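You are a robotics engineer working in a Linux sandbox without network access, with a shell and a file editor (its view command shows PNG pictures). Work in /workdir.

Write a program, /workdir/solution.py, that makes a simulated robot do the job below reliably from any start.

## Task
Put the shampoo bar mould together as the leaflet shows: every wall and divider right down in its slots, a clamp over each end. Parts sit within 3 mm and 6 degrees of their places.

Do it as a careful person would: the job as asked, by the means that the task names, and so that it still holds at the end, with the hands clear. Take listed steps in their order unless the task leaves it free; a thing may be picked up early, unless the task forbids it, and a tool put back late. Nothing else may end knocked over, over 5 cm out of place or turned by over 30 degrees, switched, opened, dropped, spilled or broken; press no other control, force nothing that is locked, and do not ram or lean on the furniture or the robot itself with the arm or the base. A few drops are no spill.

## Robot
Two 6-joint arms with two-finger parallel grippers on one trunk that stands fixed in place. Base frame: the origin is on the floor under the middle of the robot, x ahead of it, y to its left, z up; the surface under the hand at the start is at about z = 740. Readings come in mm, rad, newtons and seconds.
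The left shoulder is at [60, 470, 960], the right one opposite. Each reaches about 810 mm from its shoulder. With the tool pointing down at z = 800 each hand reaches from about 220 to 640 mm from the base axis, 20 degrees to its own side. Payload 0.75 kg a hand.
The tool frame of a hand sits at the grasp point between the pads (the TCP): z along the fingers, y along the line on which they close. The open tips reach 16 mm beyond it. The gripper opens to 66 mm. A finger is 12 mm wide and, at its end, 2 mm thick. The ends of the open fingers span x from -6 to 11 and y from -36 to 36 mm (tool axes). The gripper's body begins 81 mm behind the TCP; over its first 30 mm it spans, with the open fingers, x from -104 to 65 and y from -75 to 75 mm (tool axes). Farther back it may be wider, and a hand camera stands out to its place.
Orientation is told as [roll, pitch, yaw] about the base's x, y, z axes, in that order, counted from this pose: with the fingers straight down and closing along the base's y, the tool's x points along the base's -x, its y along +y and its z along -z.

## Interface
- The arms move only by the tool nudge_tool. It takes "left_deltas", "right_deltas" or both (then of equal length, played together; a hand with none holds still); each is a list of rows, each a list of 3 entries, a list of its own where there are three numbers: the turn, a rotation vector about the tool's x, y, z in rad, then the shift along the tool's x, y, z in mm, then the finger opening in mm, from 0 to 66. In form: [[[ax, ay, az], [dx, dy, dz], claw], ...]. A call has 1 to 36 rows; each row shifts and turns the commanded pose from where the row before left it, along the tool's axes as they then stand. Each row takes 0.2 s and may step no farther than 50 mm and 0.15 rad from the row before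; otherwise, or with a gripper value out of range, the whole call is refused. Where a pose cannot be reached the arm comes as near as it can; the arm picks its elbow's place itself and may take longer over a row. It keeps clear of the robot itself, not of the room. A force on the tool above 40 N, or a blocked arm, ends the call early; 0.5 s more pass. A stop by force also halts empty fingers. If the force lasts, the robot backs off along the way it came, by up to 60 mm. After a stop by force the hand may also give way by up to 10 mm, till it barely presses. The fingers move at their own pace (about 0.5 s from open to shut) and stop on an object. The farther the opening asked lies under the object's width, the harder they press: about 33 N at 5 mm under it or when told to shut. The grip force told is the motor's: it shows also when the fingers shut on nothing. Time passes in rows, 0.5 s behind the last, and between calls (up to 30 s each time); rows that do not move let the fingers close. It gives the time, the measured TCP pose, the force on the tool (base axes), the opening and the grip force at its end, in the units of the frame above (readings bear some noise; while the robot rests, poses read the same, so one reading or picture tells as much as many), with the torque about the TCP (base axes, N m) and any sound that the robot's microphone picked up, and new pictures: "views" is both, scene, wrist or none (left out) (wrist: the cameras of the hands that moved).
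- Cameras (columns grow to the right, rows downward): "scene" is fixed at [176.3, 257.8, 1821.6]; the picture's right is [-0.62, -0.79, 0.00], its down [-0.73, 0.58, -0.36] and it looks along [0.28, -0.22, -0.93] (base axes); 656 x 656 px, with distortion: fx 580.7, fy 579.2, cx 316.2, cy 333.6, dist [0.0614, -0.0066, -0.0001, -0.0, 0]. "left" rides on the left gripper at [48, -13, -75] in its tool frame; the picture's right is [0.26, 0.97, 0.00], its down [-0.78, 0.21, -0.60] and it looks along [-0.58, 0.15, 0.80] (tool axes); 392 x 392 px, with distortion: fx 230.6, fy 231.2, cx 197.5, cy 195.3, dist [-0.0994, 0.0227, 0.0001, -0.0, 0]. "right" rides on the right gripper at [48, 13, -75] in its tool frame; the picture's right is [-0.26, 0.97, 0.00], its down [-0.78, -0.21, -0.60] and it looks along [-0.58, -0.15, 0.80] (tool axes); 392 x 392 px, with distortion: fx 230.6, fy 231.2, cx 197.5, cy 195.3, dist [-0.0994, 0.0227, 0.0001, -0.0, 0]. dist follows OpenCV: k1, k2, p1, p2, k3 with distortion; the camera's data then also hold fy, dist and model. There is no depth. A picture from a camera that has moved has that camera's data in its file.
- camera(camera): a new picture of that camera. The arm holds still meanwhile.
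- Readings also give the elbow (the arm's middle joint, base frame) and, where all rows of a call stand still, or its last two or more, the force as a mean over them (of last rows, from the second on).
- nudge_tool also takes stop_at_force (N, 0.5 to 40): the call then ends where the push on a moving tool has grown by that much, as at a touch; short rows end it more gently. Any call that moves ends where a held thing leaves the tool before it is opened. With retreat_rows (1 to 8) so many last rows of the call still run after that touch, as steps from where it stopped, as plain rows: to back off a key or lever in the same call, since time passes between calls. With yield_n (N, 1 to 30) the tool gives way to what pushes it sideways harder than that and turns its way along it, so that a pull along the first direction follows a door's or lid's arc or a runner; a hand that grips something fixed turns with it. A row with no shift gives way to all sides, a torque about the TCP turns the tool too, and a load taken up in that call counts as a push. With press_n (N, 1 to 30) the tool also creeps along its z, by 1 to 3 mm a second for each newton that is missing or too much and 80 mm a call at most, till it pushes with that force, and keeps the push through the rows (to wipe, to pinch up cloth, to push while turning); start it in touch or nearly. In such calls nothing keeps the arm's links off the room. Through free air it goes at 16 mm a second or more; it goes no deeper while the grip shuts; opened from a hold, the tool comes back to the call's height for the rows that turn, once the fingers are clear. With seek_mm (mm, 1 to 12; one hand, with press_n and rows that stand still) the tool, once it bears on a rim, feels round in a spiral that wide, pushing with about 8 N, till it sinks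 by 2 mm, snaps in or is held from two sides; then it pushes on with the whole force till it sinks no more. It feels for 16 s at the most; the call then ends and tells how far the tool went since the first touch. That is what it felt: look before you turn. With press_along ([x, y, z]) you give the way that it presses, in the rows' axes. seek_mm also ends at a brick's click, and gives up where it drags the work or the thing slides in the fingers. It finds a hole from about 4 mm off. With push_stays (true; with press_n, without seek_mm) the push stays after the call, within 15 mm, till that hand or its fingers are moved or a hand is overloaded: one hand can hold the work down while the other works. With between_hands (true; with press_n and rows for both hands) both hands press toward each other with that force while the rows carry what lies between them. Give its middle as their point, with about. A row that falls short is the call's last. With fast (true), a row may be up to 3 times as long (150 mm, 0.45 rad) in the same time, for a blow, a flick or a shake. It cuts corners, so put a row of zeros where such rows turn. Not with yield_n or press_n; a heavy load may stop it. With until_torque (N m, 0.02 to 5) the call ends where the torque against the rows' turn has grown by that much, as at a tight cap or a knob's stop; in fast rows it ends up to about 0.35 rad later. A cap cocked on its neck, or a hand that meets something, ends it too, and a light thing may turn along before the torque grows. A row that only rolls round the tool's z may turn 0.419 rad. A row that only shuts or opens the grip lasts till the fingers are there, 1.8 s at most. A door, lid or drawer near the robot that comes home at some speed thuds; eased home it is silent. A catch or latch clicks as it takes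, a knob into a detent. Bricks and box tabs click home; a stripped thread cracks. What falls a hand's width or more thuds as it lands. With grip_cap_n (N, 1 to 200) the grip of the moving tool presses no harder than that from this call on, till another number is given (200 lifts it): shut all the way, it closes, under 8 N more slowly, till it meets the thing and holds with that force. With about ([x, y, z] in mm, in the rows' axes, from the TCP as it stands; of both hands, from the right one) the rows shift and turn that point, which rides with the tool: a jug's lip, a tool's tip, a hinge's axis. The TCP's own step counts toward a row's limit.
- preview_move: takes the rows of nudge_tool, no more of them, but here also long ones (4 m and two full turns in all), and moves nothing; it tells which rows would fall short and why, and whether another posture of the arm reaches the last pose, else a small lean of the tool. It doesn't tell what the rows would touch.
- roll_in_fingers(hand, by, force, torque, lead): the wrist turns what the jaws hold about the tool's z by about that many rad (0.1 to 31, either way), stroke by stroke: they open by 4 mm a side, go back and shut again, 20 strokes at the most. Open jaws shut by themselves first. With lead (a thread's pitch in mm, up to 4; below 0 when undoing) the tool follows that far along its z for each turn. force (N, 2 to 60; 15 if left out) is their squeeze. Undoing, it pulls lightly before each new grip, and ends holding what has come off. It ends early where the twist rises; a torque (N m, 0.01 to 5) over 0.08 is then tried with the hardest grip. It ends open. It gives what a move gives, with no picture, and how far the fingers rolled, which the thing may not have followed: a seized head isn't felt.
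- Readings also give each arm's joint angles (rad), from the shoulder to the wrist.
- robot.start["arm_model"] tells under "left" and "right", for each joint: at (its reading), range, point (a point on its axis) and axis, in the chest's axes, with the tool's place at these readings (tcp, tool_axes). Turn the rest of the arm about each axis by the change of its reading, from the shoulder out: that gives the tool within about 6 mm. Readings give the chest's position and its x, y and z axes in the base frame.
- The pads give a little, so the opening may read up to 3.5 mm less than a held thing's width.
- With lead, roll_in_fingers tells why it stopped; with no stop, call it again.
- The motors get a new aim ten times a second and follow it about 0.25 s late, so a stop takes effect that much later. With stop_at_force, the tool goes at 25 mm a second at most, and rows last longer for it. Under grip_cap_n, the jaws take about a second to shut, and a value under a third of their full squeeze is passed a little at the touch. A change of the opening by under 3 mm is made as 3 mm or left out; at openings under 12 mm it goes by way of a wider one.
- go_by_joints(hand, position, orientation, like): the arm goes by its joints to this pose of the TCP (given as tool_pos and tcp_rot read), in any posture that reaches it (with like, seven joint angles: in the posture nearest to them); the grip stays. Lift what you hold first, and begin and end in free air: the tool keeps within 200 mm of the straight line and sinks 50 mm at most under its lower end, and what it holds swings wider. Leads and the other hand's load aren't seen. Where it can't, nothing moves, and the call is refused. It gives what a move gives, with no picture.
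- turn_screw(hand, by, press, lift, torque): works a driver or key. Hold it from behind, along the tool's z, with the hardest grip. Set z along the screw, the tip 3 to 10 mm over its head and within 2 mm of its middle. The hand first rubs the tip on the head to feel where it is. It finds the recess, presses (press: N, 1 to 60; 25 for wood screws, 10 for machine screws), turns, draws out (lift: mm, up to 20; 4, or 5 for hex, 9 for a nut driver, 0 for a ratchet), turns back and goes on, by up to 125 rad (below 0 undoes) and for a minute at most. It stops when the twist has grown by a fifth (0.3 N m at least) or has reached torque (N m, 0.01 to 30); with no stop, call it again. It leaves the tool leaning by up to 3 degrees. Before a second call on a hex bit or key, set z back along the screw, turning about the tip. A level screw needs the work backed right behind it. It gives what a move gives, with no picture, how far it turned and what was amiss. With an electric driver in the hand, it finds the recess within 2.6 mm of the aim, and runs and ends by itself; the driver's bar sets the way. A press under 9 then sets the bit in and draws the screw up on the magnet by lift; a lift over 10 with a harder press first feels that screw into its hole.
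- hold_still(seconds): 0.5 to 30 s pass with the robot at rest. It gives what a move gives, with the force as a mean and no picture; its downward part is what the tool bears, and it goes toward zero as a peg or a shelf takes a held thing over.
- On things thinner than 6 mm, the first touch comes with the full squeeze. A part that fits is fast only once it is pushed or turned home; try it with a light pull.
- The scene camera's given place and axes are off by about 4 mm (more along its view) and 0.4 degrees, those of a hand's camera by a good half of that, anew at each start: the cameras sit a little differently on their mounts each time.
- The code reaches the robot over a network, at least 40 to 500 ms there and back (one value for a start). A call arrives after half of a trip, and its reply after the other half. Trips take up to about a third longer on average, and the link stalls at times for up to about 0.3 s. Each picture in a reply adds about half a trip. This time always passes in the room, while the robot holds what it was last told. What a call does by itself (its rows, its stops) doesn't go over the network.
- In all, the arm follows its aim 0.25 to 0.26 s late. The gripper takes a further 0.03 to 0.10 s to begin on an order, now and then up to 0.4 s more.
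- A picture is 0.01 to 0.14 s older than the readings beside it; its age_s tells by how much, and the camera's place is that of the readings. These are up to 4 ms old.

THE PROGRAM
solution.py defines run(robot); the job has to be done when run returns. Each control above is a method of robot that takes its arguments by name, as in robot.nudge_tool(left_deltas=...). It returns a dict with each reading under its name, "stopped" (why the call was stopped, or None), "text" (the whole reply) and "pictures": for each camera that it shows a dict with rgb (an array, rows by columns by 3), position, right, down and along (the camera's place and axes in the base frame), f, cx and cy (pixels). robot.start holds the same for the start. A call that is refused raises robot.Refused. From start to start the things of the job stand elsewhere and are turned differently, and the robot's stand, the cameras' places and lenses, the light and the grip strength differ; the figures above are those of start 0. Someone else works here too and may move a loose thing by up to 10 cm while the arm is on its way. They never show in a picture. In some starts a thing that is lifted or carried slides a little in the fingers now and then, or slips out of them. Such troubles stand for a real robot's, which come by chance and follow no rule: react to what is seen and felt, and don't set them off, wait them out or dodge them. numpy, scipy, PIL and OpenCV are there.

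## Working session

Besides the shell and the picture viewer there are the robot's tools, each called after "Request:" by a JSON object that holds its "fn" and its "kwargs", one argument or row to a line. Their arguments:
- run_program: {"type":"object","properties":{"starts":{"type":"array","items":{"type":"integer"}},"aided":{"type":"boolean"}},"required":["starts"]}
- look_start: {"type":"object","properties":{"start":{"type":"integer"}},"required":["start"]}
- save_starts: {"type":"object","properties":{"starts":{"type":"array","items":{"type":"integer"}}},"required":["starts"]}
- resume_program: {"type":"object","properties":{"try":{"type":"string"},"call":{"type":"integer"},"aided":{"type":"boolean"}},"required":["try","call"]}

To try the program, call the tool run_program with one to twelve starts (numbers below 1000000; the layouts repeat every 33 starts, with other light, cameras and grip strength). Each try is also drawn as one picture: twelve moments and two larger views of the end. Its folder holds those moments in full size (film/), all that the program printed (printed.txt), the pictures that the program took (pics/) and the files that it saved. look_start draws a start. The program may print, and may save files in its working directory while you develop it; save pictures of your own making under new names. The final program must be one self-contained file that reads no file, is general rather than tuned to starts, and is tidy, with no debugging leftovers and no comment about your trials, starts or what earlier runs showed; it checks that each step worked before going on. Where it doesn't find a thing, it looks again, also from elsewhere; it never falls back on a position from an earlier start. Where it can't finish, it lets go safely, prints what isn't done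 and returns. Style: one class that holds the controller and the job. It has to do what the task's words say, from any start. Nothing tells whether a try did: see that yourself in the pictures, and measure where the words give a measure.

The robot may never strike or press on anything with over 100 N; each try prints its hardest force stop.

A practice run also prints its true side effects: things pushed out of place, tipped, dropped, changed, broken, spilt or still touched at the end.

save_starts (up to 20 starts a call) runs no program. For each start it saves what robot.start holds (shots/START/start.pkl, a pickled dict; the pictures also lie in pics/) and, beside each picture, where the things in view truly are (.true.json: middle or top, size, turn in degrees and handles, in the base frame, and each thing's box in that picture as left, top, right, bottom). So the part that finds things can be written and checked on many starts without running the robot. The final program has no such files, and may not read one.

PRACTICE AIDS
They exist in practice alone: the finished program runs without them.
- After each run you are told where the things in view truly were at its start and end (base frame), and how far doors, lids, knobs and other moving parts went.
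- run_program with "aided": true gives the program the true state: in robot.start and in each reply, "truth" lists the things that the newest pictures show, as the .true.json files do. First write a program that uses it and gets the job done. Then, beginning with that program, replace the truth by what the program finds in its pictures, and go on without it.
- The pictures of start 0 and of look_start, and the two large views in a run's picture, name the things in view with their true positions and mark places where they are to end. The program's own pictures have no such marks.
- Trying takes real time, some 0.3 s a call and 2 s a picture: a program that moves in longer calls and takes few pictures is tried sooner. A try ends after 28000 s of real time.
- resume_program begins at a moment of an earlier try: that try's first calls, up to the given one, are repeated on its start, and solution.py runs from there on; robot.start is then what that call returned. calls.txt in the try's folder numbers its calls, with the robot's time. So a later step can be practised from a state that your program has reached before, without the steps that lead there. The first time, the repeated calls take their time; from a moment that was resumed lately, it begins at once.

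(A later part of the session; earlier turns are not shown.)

```bash
cd /workdir && wc -l src/* && cat src/f_find.py
```

```text
   72 src/a_geom.py
   98 src/b_arm.py
  164 src/c_parts.py
  301 src/d_vis.py
  197 src/e_motion.py
  200 src/f_find.py
  464 src/g_job.py
  136 src/z_dev.py
 1632 total
    # ------------------------------------------------------------ looking

    def picture(self, name):
        """A new view from a camera, with the robot masked out."""
        self.reading = {**self.reading, **self.robot.camera(camera=name)}
        picture = self.reading['pictures'][name]
        if name in HANDS:
            arm, opening = self.arms[name], self.reading[name + '_width']
            arm.tool.local, arm.tool.shape = self.pose(name), gripper(opening)
            return make_view(picture, arm.camera, name, opening)
        view = make_view(picture, body(None, camera_pose(picture)))
        for *middle, radius in np.vstack([arm_balls(hand, self.pose(hand)) for hand in HANDS]):
            cv2.circle(view.mask, pixels(view, middle).round().astype(int).tolist(), int(radius / pixel_size(view, middle)), 1, -1)
        return view

    def things(self):
        return [self.base, *self.boards.values(), *self.parts]

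    def bodies(self):
        """The things whose places are known."""
        return [b for b in self.things() if root(b).found]

    def tools(self):
        return [arm.tool for arm in self.arms.values()]

    def group(self, thing):
        return [thing] + [p for p in self.parts if p.parent is thing]

    def clarity(self, thing, caution=5):
        """The share of a thing's edges that the last fit has found; it is less if only few were in view."""
        group = self.group(thing)
        return sum(b.hits for b in group) / (sum(b.seen for b in group) + caution)

    def freedom(self, b):
        """The twists by which a body may be off its supposed pose."""
        if b.parent is None:
            return level_freedom(b, b.doubt, 0.012 * b.doubt, 0.5 * (b.shape is CLAMP.shape))
        if b.parent is self.base:
            sunk = b.doubt * (b.home is None)
            return footed_freedom(b.kind, (0.6, 0.3 + 0.2 * sunk, sunk, 0.015, 0.008 * sunk, 0.003))
        if b.parent.shape is PARTS_BOARD:
            return footed_freedom(b.kind, (1.5, 0.7, 0, 0.3 / b.kind.thick, 0, 0.006))
        return np.diag([2 * b.doubt, 1.0, 2 * b.doubt, 0.008, 0.025 * b.doubt, 0.008])

    def tool_doubt(self, hand):
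        """How far a tool may be off its supposed pose, by how near to it earlier pictures were taken."""
        arm = self.arms[hand]
        ways = [pose_distance(T, arm.tool.local) for T, _, _ in arm.sightings] or [1e3]
        return min(7, 0.8 + 0.02 * min(ways) + min(2.5, 0.03 * ways[-1]))

    def look(self, hands, *things):
        """Fits these hands and all that is near the things to new pictures; tells how clearly the things were seen, if at all."""
        views, middle = [self.picture(hand) for hand in hands], world(things[0])[:3, 3]
        near = [b for b in self.bodies() if any(np.linalg.norm(world(c)[:3, 3] - middle) < 260 for c in self.group(b))]
        for part in near:
            if part.home is not None and part is not things[0]:
                part.local = blend(part.home, part.local, 0.5)
        movers = [self.arms[hand].tool for hand in hands] + near
        doubts = [self.tool_doubt(hand) for hand in hands]
        freedoms = [np.diag(np.repeat([doubt, 0.005 * doubt if self.arms[hand].sightings else 0.06], 3))
                    for hand, doubt in zip(hands, doubts)] + [self.freedom(b) for b in near]
        doubt, before = max(doubts + [1.5 * thing.doubt for thing in things]), [b.local for b in movers]
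        clarity, poses = 0.0, before
        for stretch, alone in itertools.product((1, 3), (False, True)):
            free = [(b, S * stretch ** any(rides_on(t, b) for t in (*things, *self.tools()))) for b, S in zip(movers, freedoms)]
            if alone:
                refit(views, near + self.tools(), things[0], self.freedom(things[0]))
                reaches = (4, 3)
            else:
                for b, T in zip(movers, before):
                    b.local = T
                reaches = (40, 16, 6, 3) if doubt * stretch > 3 else (20, 8, 4, 3) if doubt > 2 else (8, 4, 3)
            fit(views, near + self.tools(), free, reaches)
            if min(map(self.clarity, things)) > clarity + 0.04:
                clarity, poses = min(map(self.clarity, things)), [b.local for b in movers]
            if clarity > 0.75:
                break
        seen = clarity > (0.68 if things[0].parent is None and things[0].shape is CLAMP.shape else 0.55)
        for b, T in zip(movers, poses if seen else before):
            b.local = T
        if not seen:
            return 0.0
        for thing in things:
            thing.doubt = root(thing).doubt = 0.7
        for hand in hands:
            arm, read = self.arms[hand], self.read_pose(hand)
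            arm.shift, arm.turn = arm.tool.local[:3, 3] - read[:3, 3], arm.tool.local[:3, :3] @ read[:3, :3].T
            arm.sightings.append((arm.tool.local, arm.shift, arm.turn))
        return clarity

    def confirm(self, hand, thing):
        """Looks at a thing, which has to be sought anew if it is not where it should be."""
        if not self.look([hand], thing):
            root(thing).found = False
            raise RuntimeError(f'the {thing.name} is not where it was')

    def view_pose(self, hand, target, distance):
        """A pose from which a hand looks down on the target, past its fingertips."""
        T = flat(0, 0, 0, bearing(hand, frame(target))) @ hold((0, 0, 0), 0.05)
        T = shifted(T, target - apply(T @ self.arms[hand].camera.local, distance * np.array([0, -0.35, 0.94])))
        return self.within_reach(hand, shifted(T, (0, 0, max(0, TRAVEL_Z - 20 - T[2, 3]))))

    def watch_pose(self, hand, target, others):
        """A pose from which this hand sees the target past its fingertips, clear of the other hand's poses."""
        camera, options = self.arms[hand].camera.local, []
        theirs = np.vstack([apply(T, HAND_BALLS[:, :3]) for T in others])
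        radii = HAND_BALLS[:, 3:] + np.tile(HAND_BALLS[:, 3], len(others))
        for lean, distance in itertools.product((0.3, 0.45, 0.6, 0.75, 0.9), range(190, 380, 10)):
            T = flat(0, 0, 0, bearing(hand, frame(target))) @ hold((0, 0, 0), lean)
            T = shifted(T, target - apply(T @ camera, distance * np.array([0.05 * SIDE[hand], -0.38, 0.92])))
            room = (np.linalg.norm(apply(T, HAND_BALLS[:, :3])[:, None] - theirs, axis=2) - radii).min()
            faults = max(0, 25 - room) + max(0, 862 - T[2, 3]) + 200 * max(0, 0.08 - joint_room(self.joints(hand, T)))
            options.append((distance + 20 * faults + 80 * lean, T))
        return min(options, key=lambda o: o[0])[1]

    # ------------------------------------------------------------ finding

    def zone(self, thing):
        """The part of the bench (x0, x1, y0, y1) on which a thing's middle is sought."""
        if thing is self.base:
            return 260, 720, -220, 260
        if thing.shape is PARTS_BOARD:
            return 400, 720, *sorted(SIDE[thing.hand] * np.array([60, 580]))
        x, y, _ = world(thing)[:3, 3] if thing.local[2, 3] else apply(world(self.boards[thing.hand]), (0, -140, 0))
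        return x - 180, x + 180, y - 180, y + 180

    def candidates(self, view, thing):
        """The poses in which a view may show the base or a board, with their merits, the best first."""
        yaws = WORK_YAW + np.arange(-1.57, 1.57, 0.09) if thing is self.base else np.arange(-2.2, -0.93, 0.07)
        group, places, found = self.group(thing), raster(self.zone(thing), 9, TABLE_Z), []
        places = places[in_sight(unmasked(view), places)]
        if len(places):
            scores, poses = search(view, group, [flat(0, 0, 0, yaw) for yaw in yaws], places, 9)
            for k in distinct(scores, places, 25, 4):
                thing.local = shifted(poses[k], places[k])
                fit([view], group, [(thing, level_freedom(thing, 8, 0.06, 0.6))], (round(16 / pixel_size(view, places[k])), 4, 3))
                found.append((self.clarity(thing, 20), on_table(thing.local)))
        return sorted(found, key=lambda f: -f[0])

    def clamp_candidates(self, views, clamp, target):
        """The poses in which two views may show a clamp near the target, with their merits, the best first."""
        x, y, _ = target
        places, found = np.vstack([raster((x - 140, x + 140, y - 140, y + 140), 3, TABLE_Z + z) for z in range(7, 115, 4)]), []
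        near = [b for b in self.bodies() if np.linalg.norm(world(b)[:3, 3] - target) < 300]
        odds = np.prod([knob_likeness(view, places) for view in views], 0)
        for other in near:
            odds *= other.shape is not CLAMP.shape or np.linalg.norm(places - apply(world(other), KNOB), axis=1) > 20
        for knob in places[distinct(odds * (odds > 0.4 * odds.max()), places, 18, 5)]:
            for clamp.local in clamp_poses(views, knob, 5):
                fit(views, near + [clamp], [(clamp, np.diag([3, 3, 3, 0.2, 0.1, 0.1]))], (9, 5, 3), 12)
                found.append((self.clarity(clamp, 30), clamp.local))
            if max(merit for merit, _ in found) > 0.78:
                break
        return sorted(found, key=lambda f: -f[0])

    def close_look(self, thing, target):
        """Goes to look for a thing at a target, from two sides if it is a clamp, and gives its candidates."""
        hand = min((hand for hand in HANDS if self.arms[hand].held is None), key=lambda hand: np.linalg.norm(shoulder(hand) - target))
        marks = [b for b in (self.base, *self.boards.values()) if b.found]
        self.park(OTHER[hand])
        self.arms[hand].claw = 66.0
        if thing.shape is not CLAMP.shape:
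            self.travel(hand, self.view_pose(hand, target, 330))
            return self.candidates(self.picture(hand), thing)
        middle, views = self.view_pose(hand, target, 230), []
        for aside in (-35, 35):
            self.travel(hand, self.within_reach(hand, middle @ frame((0, aside, 0))))
            self.look([hand], min(marks, key=lambda b: np.linalg.norm(world(b)[:3, 3] - target)))
            views.append(self.picture(hand))
            views[-1].camera = body(None, world(views[-1].camera))
        return self.clamp_candidates(views, thing, target)

    def seek(self, thing, scene):
        """Finds a loose thing: in the scene's picture if that shows it well, else from close by, likely places first."""
        before, places, visited = thing.local, raster(self.zone(thing), 3, TABLE_Z + 25), []
        middle, found = places.mean(0), [] if thing.shape is CLAMP.shape else self.candidates(scene, thing)
        targets = [T[:3, 3] for _, T in found[:3]]
        if thing.shape is CLAMP.shape:
            odds = knob_likeness(scene, places) * np.exp(-0.5 * (np.linalg.norm(places - middle, axis=1) / 110) ** 2)
            targets = list(places[distinct(odds, places, 60, 2)])
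        targets += sorted(middle + raster((-100, 101, -100, 101), 100, 0), key=lambda place: np.linalg.norm(place - middle))
        while not found or found[0][0] < 0.73:
            thing.local = before
            targets = [place for place in targets if all(np.linalg.norm(place - seen) > 45 for seen in visited)]
            require(targets, f'the {thing.name} is not to be found')
            visited.append(targets[0])
            found = self.close_look(thing, targets[0])
        thing.local, thing.found, thing.doubt = found[0][1], True, 5.0

    def survey(self):
        """Finds what is needed and has no known place."""
        lost = [b for b in self.things() if b.parent is None and not b.found]
        lost = [b for b in lost if b.shape is not PARTS_BOARD or len(self.group(b)) > 1 or b.drawn.any()]
        if lost:
            for hand in HANDS:
                self.park(hand)
            scene = self.picture('scene')
            for thing in lost:
                self.seek(thing, scene)
```

```bash
cd /workdir && cat src/g_job.py
```

```text
    # ------------------------------------------------------------ making room

    def room_round(self, thing, T):
        """The free space on the bench round a thing, if it stood at T."""
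        others = [b for b in self.things() if b.parent is None and b is not thing]
        outline = np.vstack([apply(inv(T) @ world(b), b.shape.points[::5]) for b in others] + [np.full(3, 1e3)])
        beyond = np.abs(outline[:, :2]) - thing.shape.boxes[:, 1, :2].max(0)
        return (np.linalg.norm(np.maximum(beyond, 0), axis=1) + np.minimum(beyond.max(1), 0)).min()

    def hand_room(self, T, thing):
        """The free space round a hand's body at T, whose fingers are at a thing."""
        balls, radii = apply(T, HAND_BALLS[2:, :3]), HAND_BALLS[2:, 3]
        points = np.vstack([apply(world(b), b.shape.points[::7]) for b in self.things() if b is not thing])
        ground = np.where((balls[:, 0] + radii > CLUTTER_X) & (np.abs(balls[:, 1]) + radii > CLUTTER_Y), CLUTTER_Z, TABLE_Z)
        room = np.minimum(np.linalg.norm(balls[:, None] - points, axis=2).min(1), balls[:, 2] - ground) - radii
        return room.min()

    def arm_cost(self, hand, T):
        """How awkward it is for an arm to have its tool at T."""
        return strain(self.joints(hand, T)) + 0.2 * max(0, 15 - deck_room(T))

    def work_cost(self, hand, T, thing):
        """How awkward it is for a hand to be at T with its fingers at a thing."""
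        return self.arm_cost(hand, T) + 0.3 * max(0, 12 - self.hand_room(T, thing))

    def free_place(self, hand, thing, cost):
        """The pose on the open table near a hand that has room round it for a thing and the least further cost."""
        places = [flat(x, y * SIDE[hand], TABLE_Z, yaw) for x in range(290, 400, 25) for y in range(170, 440, 35)
                  for yaw in np.arange(0, 2 * np.pi, np.pi / 8)]
        places = sorted(((self.room_round(thing, T), T) for T in places), key=lambda p: -p[0])[:len(places) // 2]
        return min(places, key=lambda p: cost(p[1]) + 0.08 * max(0, 40 - p[0]) + 0.003 * abs(p[1][1, 3]))[1]

    def pull(self, hand, thing, grip, width, route):
        """Grips the base or a board, or a part that stands on it, and slides it along a route."""
        arm = self.arms[hand]
        arm.claw = 66.0
        self.travel(hand, self.within_reach(hand, shifted(world(thing) @ grip, (0, 0, 120))))
        self.confirm(hand, thing)
        self.glide(hand, shifted(world(thing) @ grip, (0, 0, 55)), step=15)
        self.confirm(hand, thing)
        rim = width == RIM_WIDTH
        arm.claw = width + (16 if rim else 24)
        for aside in (0, 3, -3):
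            self.settle(hand, shifted(world(thing) @ grip @ frame((0, aside, 0)), (0, 0, 14)), within=0.9)
            self.slide(hand, (0, 0, -14 - 5 * rim))
            if (self.pose(hand) - world(thing) @ grip)[2, 3] < 4.5:
                break
        self.set_claw(hand, 0.0)
        require(self.grips_well(hand, width), f'the {thing.name} is not in the fingers')
        grip, lead = inv(world(thing)) @ self.pose(hand), np.array([0, 0, -2.0 * rim, 0, 0, 0])
        # The arm and the grip give, so the hand leads by as much as the thing is seen to trail.
        for k, T in enumerate(route + route[-1:] * 2):
            if k >= len(route) and pose_distance(T, world(thing)) < 22:
                break
            goal, held = T @ grip, inv(self.pose(hand)) @ world(thing)
            self.glide(hand, frame(goal[:3, 3] + lead[:3], rot(lead[3:]) @ goal[:3, :3]), step=6, free=False)
            require(self.grips_well(hand, width, 12), f'the {thing.name} has slipped out of the fingers')
            thing.local, thing.doubt = on_table(self.pose(hand) @ held), 5.0
            self.confirm(hand, thing)
            miss = np.r_[(goal - world(thing) @ grip)[:2, 3], 0, 0, 0, wrap(yaw_of(T) - yaw_of(world(thing)))]
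            lead = np.clip(lead + 0.7 * miss, *np.outer((-1, 1), (35, 35, 2, 0, 0, 0.35 if rim else 0.1)))
        self.glide(hand, blend(self.pose(hand), world(thing) @ grip, 0.7), free=False)
        self.set_claw(hand, width + (7 if rim else 14))
        self.lift(hand, 50)
        arm.claw, thing.doubt = 66.0, 5.0
        self.lift(hand, 70, step=20)
        self.confirm(hand, thing)

    def draw_board_near(self, hand, limit):
        """Pulls a board toward the robot, if a part on it would have to tilt beyond the limit to be reached."""
        board, start = self.boards[hand], world(self.boards[hand])
        parts, toward = self.group(board)[1:], (shoulder(hand) - start[:3, 3]) * [1, 1, 0]
        for way in range(0, 160, 10):
            board.local = goal = shifted(start, way * toward / np.linalg.norm(toward))
            most = EASY_TILT if way else limit
            if all(any(self.tilt_to_take(hand, p, grip) <= most for grip, _ in self.grips(p.kind)[::-1]) for p in parts):
                break
        board.local = start
        if way:
            grips = [(p.home @ flat(0, 0, 0, flip) @ hold((offset * (p.kind.length / 2 - 12), 0, 20 - p.kind.height / 2), lean), p)
                     for p in parts for flip in (0, np.pi) for offset in (-1, 0, 1) for lean in (0, 0.2, 0.4)]
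            grip, part = min(grips, key=lambda g: 0.02 * abs(apply(g[0], (0, 0, FINGER_TIP))[0]) + 0.01 * g[0][1, 3]
                             + max(strain(self.joints(hand, T @ g[0])) for T in (start, goal)))
            self.pull(hand, board, grip, part.kind.thick, [blend(start, goal, k / 3) for k in (1, 2, 3)])
            board.drawn += (world(board) - start)[:3, 3]
            for clamp in self.parts:
                clamp.found = clamp.found and not (clamp.parent is None and clamp.hand == hand)
            self.survey()

    def put_board_back(self, hand):
        """Slides a board that has been drawn near back to its place, by its block."""
        board = self.boards[hand]
        if np.linalg.norm(board.drawn) > 30:
            self.survey()
            start = world(board)
            goal = shifted(start, -board.drawn)
            grip = min((flat(0, BLOCK_AT, 0, flip) @ hold((0, 0, 18), lean) for flip in (0, np.pi) for lean in (0, 0.2)),
                       key=lambda g: max(strain(self.joints(hand, T @ g)) for T in (start, goal)))
            self.pull(hand, board, grip, BLOCK_WIDTH, [blend(start, goal, k / 3) for k in (1, 2, 3)])
            board.drawn += (world(board) - start)[:3, 3]

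    def base_routes(self):
        """Ways of the base to where both arms work well, each with a cost for its length and for lack of room."""
        start = world(self.base)
        goals = [flat(x, y, TABLE_Z, WORK_YAW + yaw) for x in (345, 365, 385) for y in range(-40, 90, 15) for yaw in (-0.05, 0.05)]
        costs = [0.15 * T[0, 3] + 0.15 * abs(T[1, 3]) - min(self.room_round(self.base, T), 35) for T in goals]
        for k, early, aside, part in itertools.product(np.argsort(costs)[:14], (0, 0.3, 0.6), (-30, 0, 30), (0, 0.3, 0.6, 1)):
            x, y = (start[:2, 3] * (1 - early) + goals[k][:2, 3] * early) + (0, aside)
            middle = flat(x, y, TABLE_Z, yaw_of(start) + part * wrap(yaw_of(goals[k]) - yaw_of(start)))
            route = [blend(A, B, n / 4) for A, B in ((start, middle), (middle, goals[k])) for n in range(1, 5)]
            room = min(15, *[self.room_round(self.base, T) for T in route])
            yield costs[k] - room + 0.05 * (pose_distance(start, middle) + pose_distance(middle, goals[k])), route

    def base_grips(self):
        """The grips that a free hand can take on a side wall in the base, or else on a rim, each with a cost."""
        walls = [(p.local[1, 3], 52, SIDE_WALL.thick) for p in self.group(self.base)[1:] if p.kind is SIDE_WALL]
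        for hand, (y, z, width), flip, x, lean in itertools.product(
                HANDS, walls or [(s * RIM_AT, 17, RIM_WIDTH) for s in (-1, 1)], (0, np.pi), (-80, -40, 0, 40, 80), (0.15, 0.3, 0.45, 0.6)):
            grip = flat(x, y, 0, flip) @ hold((0, 0, z), lean)
            cost = self.work_cost(hand, world(self.base) @ grip, self.base)
            if cost < 4 and self.arms[hand].held is None:
                yield NS(cost=cost + abs(lean - 0.2) + 0.3 * (hand == 'right'), hand=hand, grip=grip, width=width)

    def draw_base_near(self):
        """Slides the base toward where both arms work well, by a grip that makes it turn as it should of itself."""
        base, start = self.base, world(self.base)
        if 310 < start[0, 3] < 410 and -60 < start[1, 3] < 100 and abs(wrap(yaw_of(start) - WORK_YAW)) < 0.22:
            return
        grips, pairs, options = list(self.base_grips()), [], []
        require(grips, 'the base is out of reach')
        for cost, route in self.base_routes():
            twisting = drag_lever([start] + route, np.array([g.grip[:2, 3] for g in grips]))
            pairs += [(cost + 0.3 * max(0, lever - 25) + 8 * g.cost, g, route) for g, lever in zip(grips, twisting)]
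        for cost, g, route in sorted(pairs, key=lambda p: p[0])[:300]:
            strains = list(itertools.takewhile(lambda c: c < 4, (self.work_cost(g.hand, T @ g.grip, base) for T in route)))
            options.append((cost + 8 * max(strains, default=np.inf) - 10 * len(strains), g, route[:len(strains)]))
        _, g, route = min(options, key=lambda o: o[0])
        self.park(OTHER[g.hand])
        self.pull(g.hand, base, g.grip, g.width, route)

    # ------------------------------------------------------------ taking a part

    @staticmethod
    def grips(kind):
        """The tool's poses on a part, each with a cost."""
        return [(flat(0, 0, 0, flip) @ hold((-offset, 0, kind.height / 2 - kind.grip), lean),
                 1.2 * abs(lean - 0.3) + 0.008 * abs(offset - 10) + 0.5 * (lean < 0))
                for flip in (0, np.pi) for lean in np.radians(range(-24, 37, 6)) for offset in kind.offsets]

    def tilted(self, hand, part, tilt):
        """A part's pose when it is tilted on its lower edge toward the arm's shoulder."""
        T = upright(part)
        return T @ turned(part.kind.foot, (tilt * np.sign(T[:3, 1] @ (T[:3, 3] - shoulder(hand))), 0, 0))

    def tilt_to_take(self, hand, part, grip):
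        """How far a part has to tilt in its holder for the arm to reach this grip on it."""
        for tilt in np.linspace(0, MOST_TILT, 16):
            q = self.joints(hand, self.tilted(hand, part, tilt) @ grip)
            if abs(q[5]) > 2.8:
                break
            if joint_room(q) > 0:
                return tilt
        return np.inf

    def seat_cost(self, hand, kind, grip):
        """How awkward it is to bring a part home with the tool at this pose on the base."""
        cost = max(self.arm_cost(hand, shifted(world(self.base) @ grip, (0, 0, z))) for z in (0, kind.depth + 15))
        pads = np.mgrid[-9:15:2, -1:2:2, -14:18:5].reshape(3, -1).T * [1, kind.thick / 2 + 2.5, 1]
        return cost + 100 * (cost > 50 or any(inside(p.shape.boxes, apply(inv(p.home) @ grip, pads)).any()
                                              for p in self.parts if self.fitted(p)))

    def plan(self, hand, part, seats):
        """The easiest way to take a part from where it stands to one of these poses on the base."""
        kind, options = part.kind, []
        for grip, cost in self.grips(kind):
            strains = [self.seat_cost(hand, kind, seat @ grip) for seat in seats]
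            tilt = self.tilt_to_take(hand, part, grip) if min(strains) < 50 else np.inf
            if tilt < np.inf:
                options.append(NS(cost=cost + min(strains) + 14 * tilt + 200 * max(0, tilt - 0.12), grip=grip, tilt=tilt,
                                  seat=seats[np.argmin(strains)], near_end=np.sign(grip[0, 0])))
        return min(options, key=lambda o: o.cost, default=NS(cost=np.inf))

    def hover(self, hand, goal, height=65):
        """Goes to where the camera sees the whole of what is to be gripped at the goal."""
        self.arms[hand].claw = 66.0
        self.travel(hand, self.within_reach(hand, shifted(goal, (0, 0, height) + 35 * goal[:3, 0] * [1, 1, 0])))

    def grasp(self, hand, part, goal, opening, supposed):
        """Closes the fingers at the goal on a part, which they bring into the supposed pose, and lifts it."""
        arm, rise = self.arms[hand], 32 + part.kind.depth * (part.parent is self.base)
        arm.claw = min(66.0, opening)
        self.glide(hand, goal @ frame((0, 0, -32)), step=12)
        self.settle(hand, goal, goal[:3, 2], within=1.2, tries=3)
        self.set_claw(hand, 0.0)
        require(self.grips_well(hand, part.kind.thick), f'the {part.name} is not in the fingers')
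        missed = untwist(inv(goal) @ self.pose(hand)) * [1, 0, 1, 0, 1, 0]
        self.lift(hand, rise, step=6)
        require(self.grips_well(hand, part.kind.thick), f'the {part.name} has slipped out of the fingers')
        part.parent, part.local, part.home, arm.held = arm.tool, inv(goal @ twist(missed)) @ supposed, None, part

    def grips_well(self, hand, width, spare=2.5):
        return max(1.2, width - 4.5) < self.reading[hand + '_width'] < width + spare

    def pick(self, hand, part, seats):
        """Takes a part, while the other hand goes to watch the place for it."""
        kind, plan = part.kind, None
        for _ in range(4):
            last, plan = plan, self.plan(hand, part, seats)
            require(plan.cost < np.inf, f'the {part.name} is out of reach')
            taken = self.tilted(hand, part, plan.tilt)
            if last and pose_distance(taken @ plan.grip, self.pose(hand)) < 150:
                break
            self.hover(hand, taken @ plan.grip)
            self.post_watcher(OTHER[hand], part, plan)
            self.confirm(hand, part)
        lean = abs(untwist(inv(taken) @ world(part))[3])
        opening = kind.thick + (14 if part.parent is self.base else 22 + 2 * kind.height * lean)
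        self.arms[hand].plan = plan
        self.grasp(hand, part, taken @ plan.grip, opening, taken)

    def post_watcher(self, hand, part, plan):
        seat = world(self.base) @ plan.seat
        watch = self.watch_pose(hand, apply(seat, part.kind.foot + (0, 0, part.kind.depth)),
                                [shifted(seat @ plan.grip, (0, 0, z)) for z in (0, 45, 90)])
        if pose_distance(watch, self.pose(hand)) > 25:
            self.arms[hand].claw = 66.0
            self.travel(hand, watch)
            self.confirm(hand, self.base)

    def stand_up(self, hand, clamp):
        """Takes a lying clamp by its knob with a leaning hand, and stands it on the table.

        If there is no room for that, an upright hand first lays it where there is.
        """
        def easiest(T, grips):
            return min(((self.work_cost(hand, T @ grip, clamp), grip) for grip in grips), key=lambda g: g[0])

        self.inspect(hand, clamp)
        up = np.sign(world(clamp)[2, 1])
        grips = [frame((0, up * (6 * np.sin(lean) - 4), 9.7 + 6 * np.cos(lean)), np.array([(0, 0, -side), (-side * up, 0, 0), (0, up, 0)]).T)
                 @ hold((0, 0, 0), side * lean) for side, lean in ((1, 0.87), (-1, 0.65), (1, 0), (-1, 0))]
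        if easiest(world(clamp), grips[:2])[0] > 2:
            grip, lying = easiest(world(clamp), grips[2:])[1], frame((0, 0, 7), (up * np.pi / 2, 0, 0))
            place = self.free_place(hand, clamp, lambda T: easiest(T @ lying, [grip])[0] + easiest(T @ lying, grips[:2])[0])
            self.carry(hand, clamp, grip, place @ lying)
        (cost, grip), standing = easiest(world(clamp), grips[:2]), frame(-CLAMP.foot)
        require(cost < 5, 'there is no room to stand the clamp up')
        self.carry(hand, clamp, grip, self.free_place(hand, clamp, lambda T: easiest(T @ standing, [grip])[0]) @ standing)
        require(not lies_flat(world(clamp)), 'the clamp does not stand')

    def inspect(self, hand, part):
        self.arms[hand].claw = 66.0
        self.travel(hand, self.view_pose(hand, world(part)[:3, 3], 190))
        self.confirm(hand, part)

    def carry(self, hand, part, grip, goal):
        """Takes a part that lies on the bench to another pose there."""
        self.travel(hand, self.within_reach(hand, shifted(world(part) @ grip @ frame((0, 0, -45)), (0, 0, 25))))
        self.confirm(hand, part)
        self.grasp(hand, part, world(part) @ grip, 40, world(part))
        self.put_down(hand, goal)
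        self.inspect(hand, part)

    def put_down(self, hand, goal):
        """Lowers the held part onto the table until it bears, and lets it go."""
        arm = self.arms[hand]
        part = arm.held
        self.travel(hand, shifted(goal @ inv(part.local), (0, 0, 14)))
        self.slide(hand, (0, 0, -7))
        weight = self.reading[hand + '_contact_force'][2]
        for _ in range(7):
            height = self.pose(hand)[2, 3]
            self.slide(hand, (0, 0, -2.5))
            sunk, push = height - self.pose(hand)[2, 3], self.reading[hand + '_contact_force'][2] - weight
            if push > 10 or sunk < 1 and world(part)[2, 3] < goal[2, 3] + 6:
                break
        self.set_claw(hand, 40.0)
        attach(part, None)
        part.local, part.found, part.doubt, arm.held = self.rested(part, part.local), True, 5.0, None
        self.glide(hand, shifted(self.pose(hand) @ frame((0, 0, -20)), (0, 0, 25)), free=False)

    # ------------------------------------------------------------ putting a part in

    def watch(self, hand, part, doubt):
        """Looks with both hands at a held part and at the base."""
        part.doubt = doubt
        require(self.grips_well(hand, part.kind.thick), f'the {part.name} has slipped out of the fingers')
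        if not self.look([OTHER[hand], hand], part, self.base):
            self.confirm(OTHER[hand], self.base)
            raise RuntimeError(f'the {part.name} is not seen in the fingers')

    def aim(self, part, seat):
        """The seat in the room, shifted and turned as the walls that take the part's ends stand."""
        mouths, moves = apply(seat, part.kind.corners + (0, 0, part.kind.depth - 3)), np.zeros((2, 3))
        for wall in self.group(self.base)[1:]:
            if wall.home is not None and wall.kind.thick > 5:
                near = inside(wall.shape.boxes + [[-7], [7]], apply(inv(wall.home), mouths))
                moves[near] = (apply(wall.local @ inv(wall.home), mouths) - mouths)[near] @ seat[:3, :3]
        return world(self.base) @ seat @ flat(*moves.mean(0)[:2], 0, (moves[1, 1] - moves[0, 1]) / part.kind.length)

    def misses(self, part, seat):
        """How far a part's two lower corners are from their places, along it, across it and up."""
        return apply(inv(world(self.base) @ seat) @ world(part), part.kind.corners) - part.kind.corners

    def entry(self, part, plan, rise, dither=(0, 0)):
        """The tool's pose with the part's first corner rise mm above the slots, on the slanted way into them."""
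        kind, end = part.kind, plan.near_end
        lead = kind.leads[0] - rise * (kind.leads[1] - kind.leads[0]) / STAGGER
        tilt = turned(kind.foot + (end * kind.length / 2, 0, 0), (0, end * STAGGER / kind.length, 0))
        return self.aim(part, plan.seat) @ frame((end * lead + dither[0], dither[1], kind.depth + rise)) @ tilt @ inv(part.local)

    def corners_in(self, hand, part, plan):
        """Looks how many of a held part's lower corners are in their slots."""
        self.watch(hand, part, 1.0)
        misses = self.misses(part, plan.seat)
        return (misses[:, 2] < part.kind.depth - 2.5).sum() * (np.abs(misses[:, :2]).max() < 5)

    def enter(self, hand, part, plan, dither):
        """Leads a held part's lower corners into their slots one after the other, and tells whether both are in."""
        kind, end = part.kind, plan.near_end
        self.settle(hand, self.entry(part, plan, 10, dither), within=1.2, tries=2)
        self.watch(hand, part, 0.4)
        way = (self.entry(part, plan, -STAGGER) - self.entry(part, plan, 4))[:3, 3]
        self.settle(hand, self.entry(part, plan, 4, dither), way / 10, apply(part.local, kind.corners))
        self.slide(hand, 1.1 * way)
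        self.lift(hand, -5, step=3)
        count = self.corners_in(hand, part, plan)
        for lead, sweep in SWEEPS:
            if count == 1:
                level = self.aim(part, plan.seat) @ frame((end * lead * kind.leads[1], 0, kind.depth - 6))
                goals = [level @ turned(kind.corners[int(end > 0)], (0, 0, aside / kind.length)) @ inv(part.local) for aside in sweep]
                self.glide(hand, *goals, step=1.5, free=False)
                self.glide(hand, goals[-1], step=1.5, free=False)
                count = self.corners_in(hand, part, plan)
        return count == 2

    def lower(self, hand, part, plan):
        """Lets a held part down its slots, moving it about where it catches."""
        wiggles, wiggle, height = iter(WIGGLES), (0, 0), self.misses(part, plan.seat)[:, 2].mean()
        while wiggle:
            before, goal = height, max(height - 13, -3)
            self.glide(hand, self.aim(part, plan.seat) @ frame((*wiggle, goal)) @ inv(part.local), step=4, free=False)
            height = min(before, self.misses(part, plan.seat)[:, 2].mean())
            if height < 1.5:
                break
            wiggle = next(wiggles, None) if before - height < 0.4 * (before - goal) else (0, 0)

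    def sits_well(self, part, seat):
        misses = self.misses(part, seat)
        return (np.abs(misses) < (7, 2.7, 2.7)).all() and misses[:, 2].mean() < 2 and np.linalg.norm(untwist(inv(seat) @ part.local)[3:]) < 0.09

    def insert(self, hand, part):
        """Puts the held part into its place, lets go, and checks that it sits right down."""
        arm = self.arms[hand]
        plan = arm.plan
        self.post_watcher(OTHER[hand], part, plan)
        over = self.entry(part, plan, 10)
        self.travel(hand, shifted(over, (0, 0, max(15, TRAVEL_Z - 20 - over[2, 3]))))
        self.watch(hand, part, 2.0)
        for dither in DITHERS:
            if self.enter(hand, part, plan, dither):
                break
            self.lift(hand, 26)
        else:
            raise RuntimeError(f'the {part.name} does not go into its slots')
        self.lower(hand, part, plan)
        self.set_claw(hand, part.kind.thick + 14)
        attach(part, self.base)
        arm.held = None
        self.lift(hand, 35)
        self.check_seat(hand, part, plan.seat)

    def check_seat(self, hand, part, seat):
        """Looks whether a part that has been let go sits right down. It may have dropped into its place on its own."""
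        sights = []
        for T in (part.local, seat):
            part.local, part.doubt = T, 3.0
            sights.append((self.look([OTHER[hand], hand], part, self.base), part.local))
            if sights[-1][0] > 0.7 and self.sits_well(part, seat):
                break
        clarity, part.local = max(sights, key=lambda s: s[0])
        require(clarity and self.sits_well(part, seat), f'the {part.name} does not sit right down')
        play = np.array([1, 2.7, 0, 0.09, 0, 0.09])
        part.local, part.home = seat @ twist(np.clip(untwist(inv(seat) @ part.local), -play, play)), seat

    # ------------------------------------------------------------ the job

    def fitted(self, part):
        return part.parent is self.base and part.home is not None

    def choose(self, hand, kind, seats):
        """The part to fit next: one that is under way, else the one that leaves the easiest work."""
        waiting = [p for p in self.parts if p.kind is kind and p.hand == hand and not self.fitted(p)]
        begun = [p for p in waiting if p.parent is self.base or p is self.arms[hand].held]
        if begun or len(waiting) == 1:
            return (begun or waiting)[0]
        last = [s for _, k, s in STEPS if k is kind][-1]
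        costs = [self.plan(hand, p, seats).cost + (self.plan(hand, waiting[p is waiting[0]], last).cost if len(waiting) == 2 else 0)
                 for p in waiting]
        return waiting[np.argmin(costs)]

    def make_room(self):
        self.survey()
        for hand in HANDS:
            self.draw_board_near(hand, FAIR_TILT)

    def fit_part(self, hand, kind, seats):
        self.survey()
        if self.arms[hand].held is None:
            self.draw_board_near(hand, MOST_TILT)
        for _ in range(2):
            self.draw_base_near()
        part = self.choose(hand, kind, seats)
        if self.arms[hand].held is None and lies_flat(world(part)):
            self.stand_up(hand, part)
        if self.arms[hand].held is None:
            self.pick(hand, part, seats)
        self.insert(hand, part)

    def draw_back(self, hand):
        """Frees a hand after a setback and raises it, with its part if it still has one."""
        arm = self.arms[hand]
        if arm.held is not None and not self.grips_well(hand, arm.held.kind.thick):
            arm.held.parent, arm.held.found, arm.held = None, False, None
        if arm.held is None and arm.claw == 0:
            self.set_claw(hand, self.reading[hand + '_width'] + 10)
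        self.lift(hand, max(0, TRAVEL_Z - self.pose(hand)[2, 3]))
        if not arm.command_known and self.pose(hand)[2, 3] > TRAVEL_Z - 30:
            self.go_by_joints(hand, self.joints(hand, self.within_reach(hand, self.pose(hand), 0.1)))

    def persist(self, step, *arguments):
        """Tries a step until it has worked, and gives the last setback if it never does."""
        for _ in range(TRIES):
            try:
                return step(*arguments)
            except (RuntimeError, self.robot.Refused) as setback:
                complaint = str(setback)
                for hand in HANDS:
                    self.draw_back(hand)
                self.base.found = False
        return complaint

    def clear_away(self, hand):
        """Puts down what a hand still holds, and leaves the hand clear of the bench."""
        part = self.arms[hand].held
        if part is not None:
            standing = frame(-part.kind.foot)
            place = self.free_place(hand, part, lambda T: self.work_cost(hand, T @ standing @ inv(part.local), part))
            self.put_down(hand, place @ standing)
        self.park(hand)

    def build(self):
        self.persist(self.make_room)
        for number, step in enumerate(STEPS):
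            complaint = self.persist(self.fit_part, *step)
            if complaint:
                print(f'Not done, as {complaint}:', ', '.join(kind.name for _, kind, _ in STEPS[number:]))
                break
        for step, hand in itertools.product((self.clear_away, self.put_board_back, self.park), HANDS):
            self.persist(step, hand)


def run(robot):
    MouldBuilder(robot).build()
```

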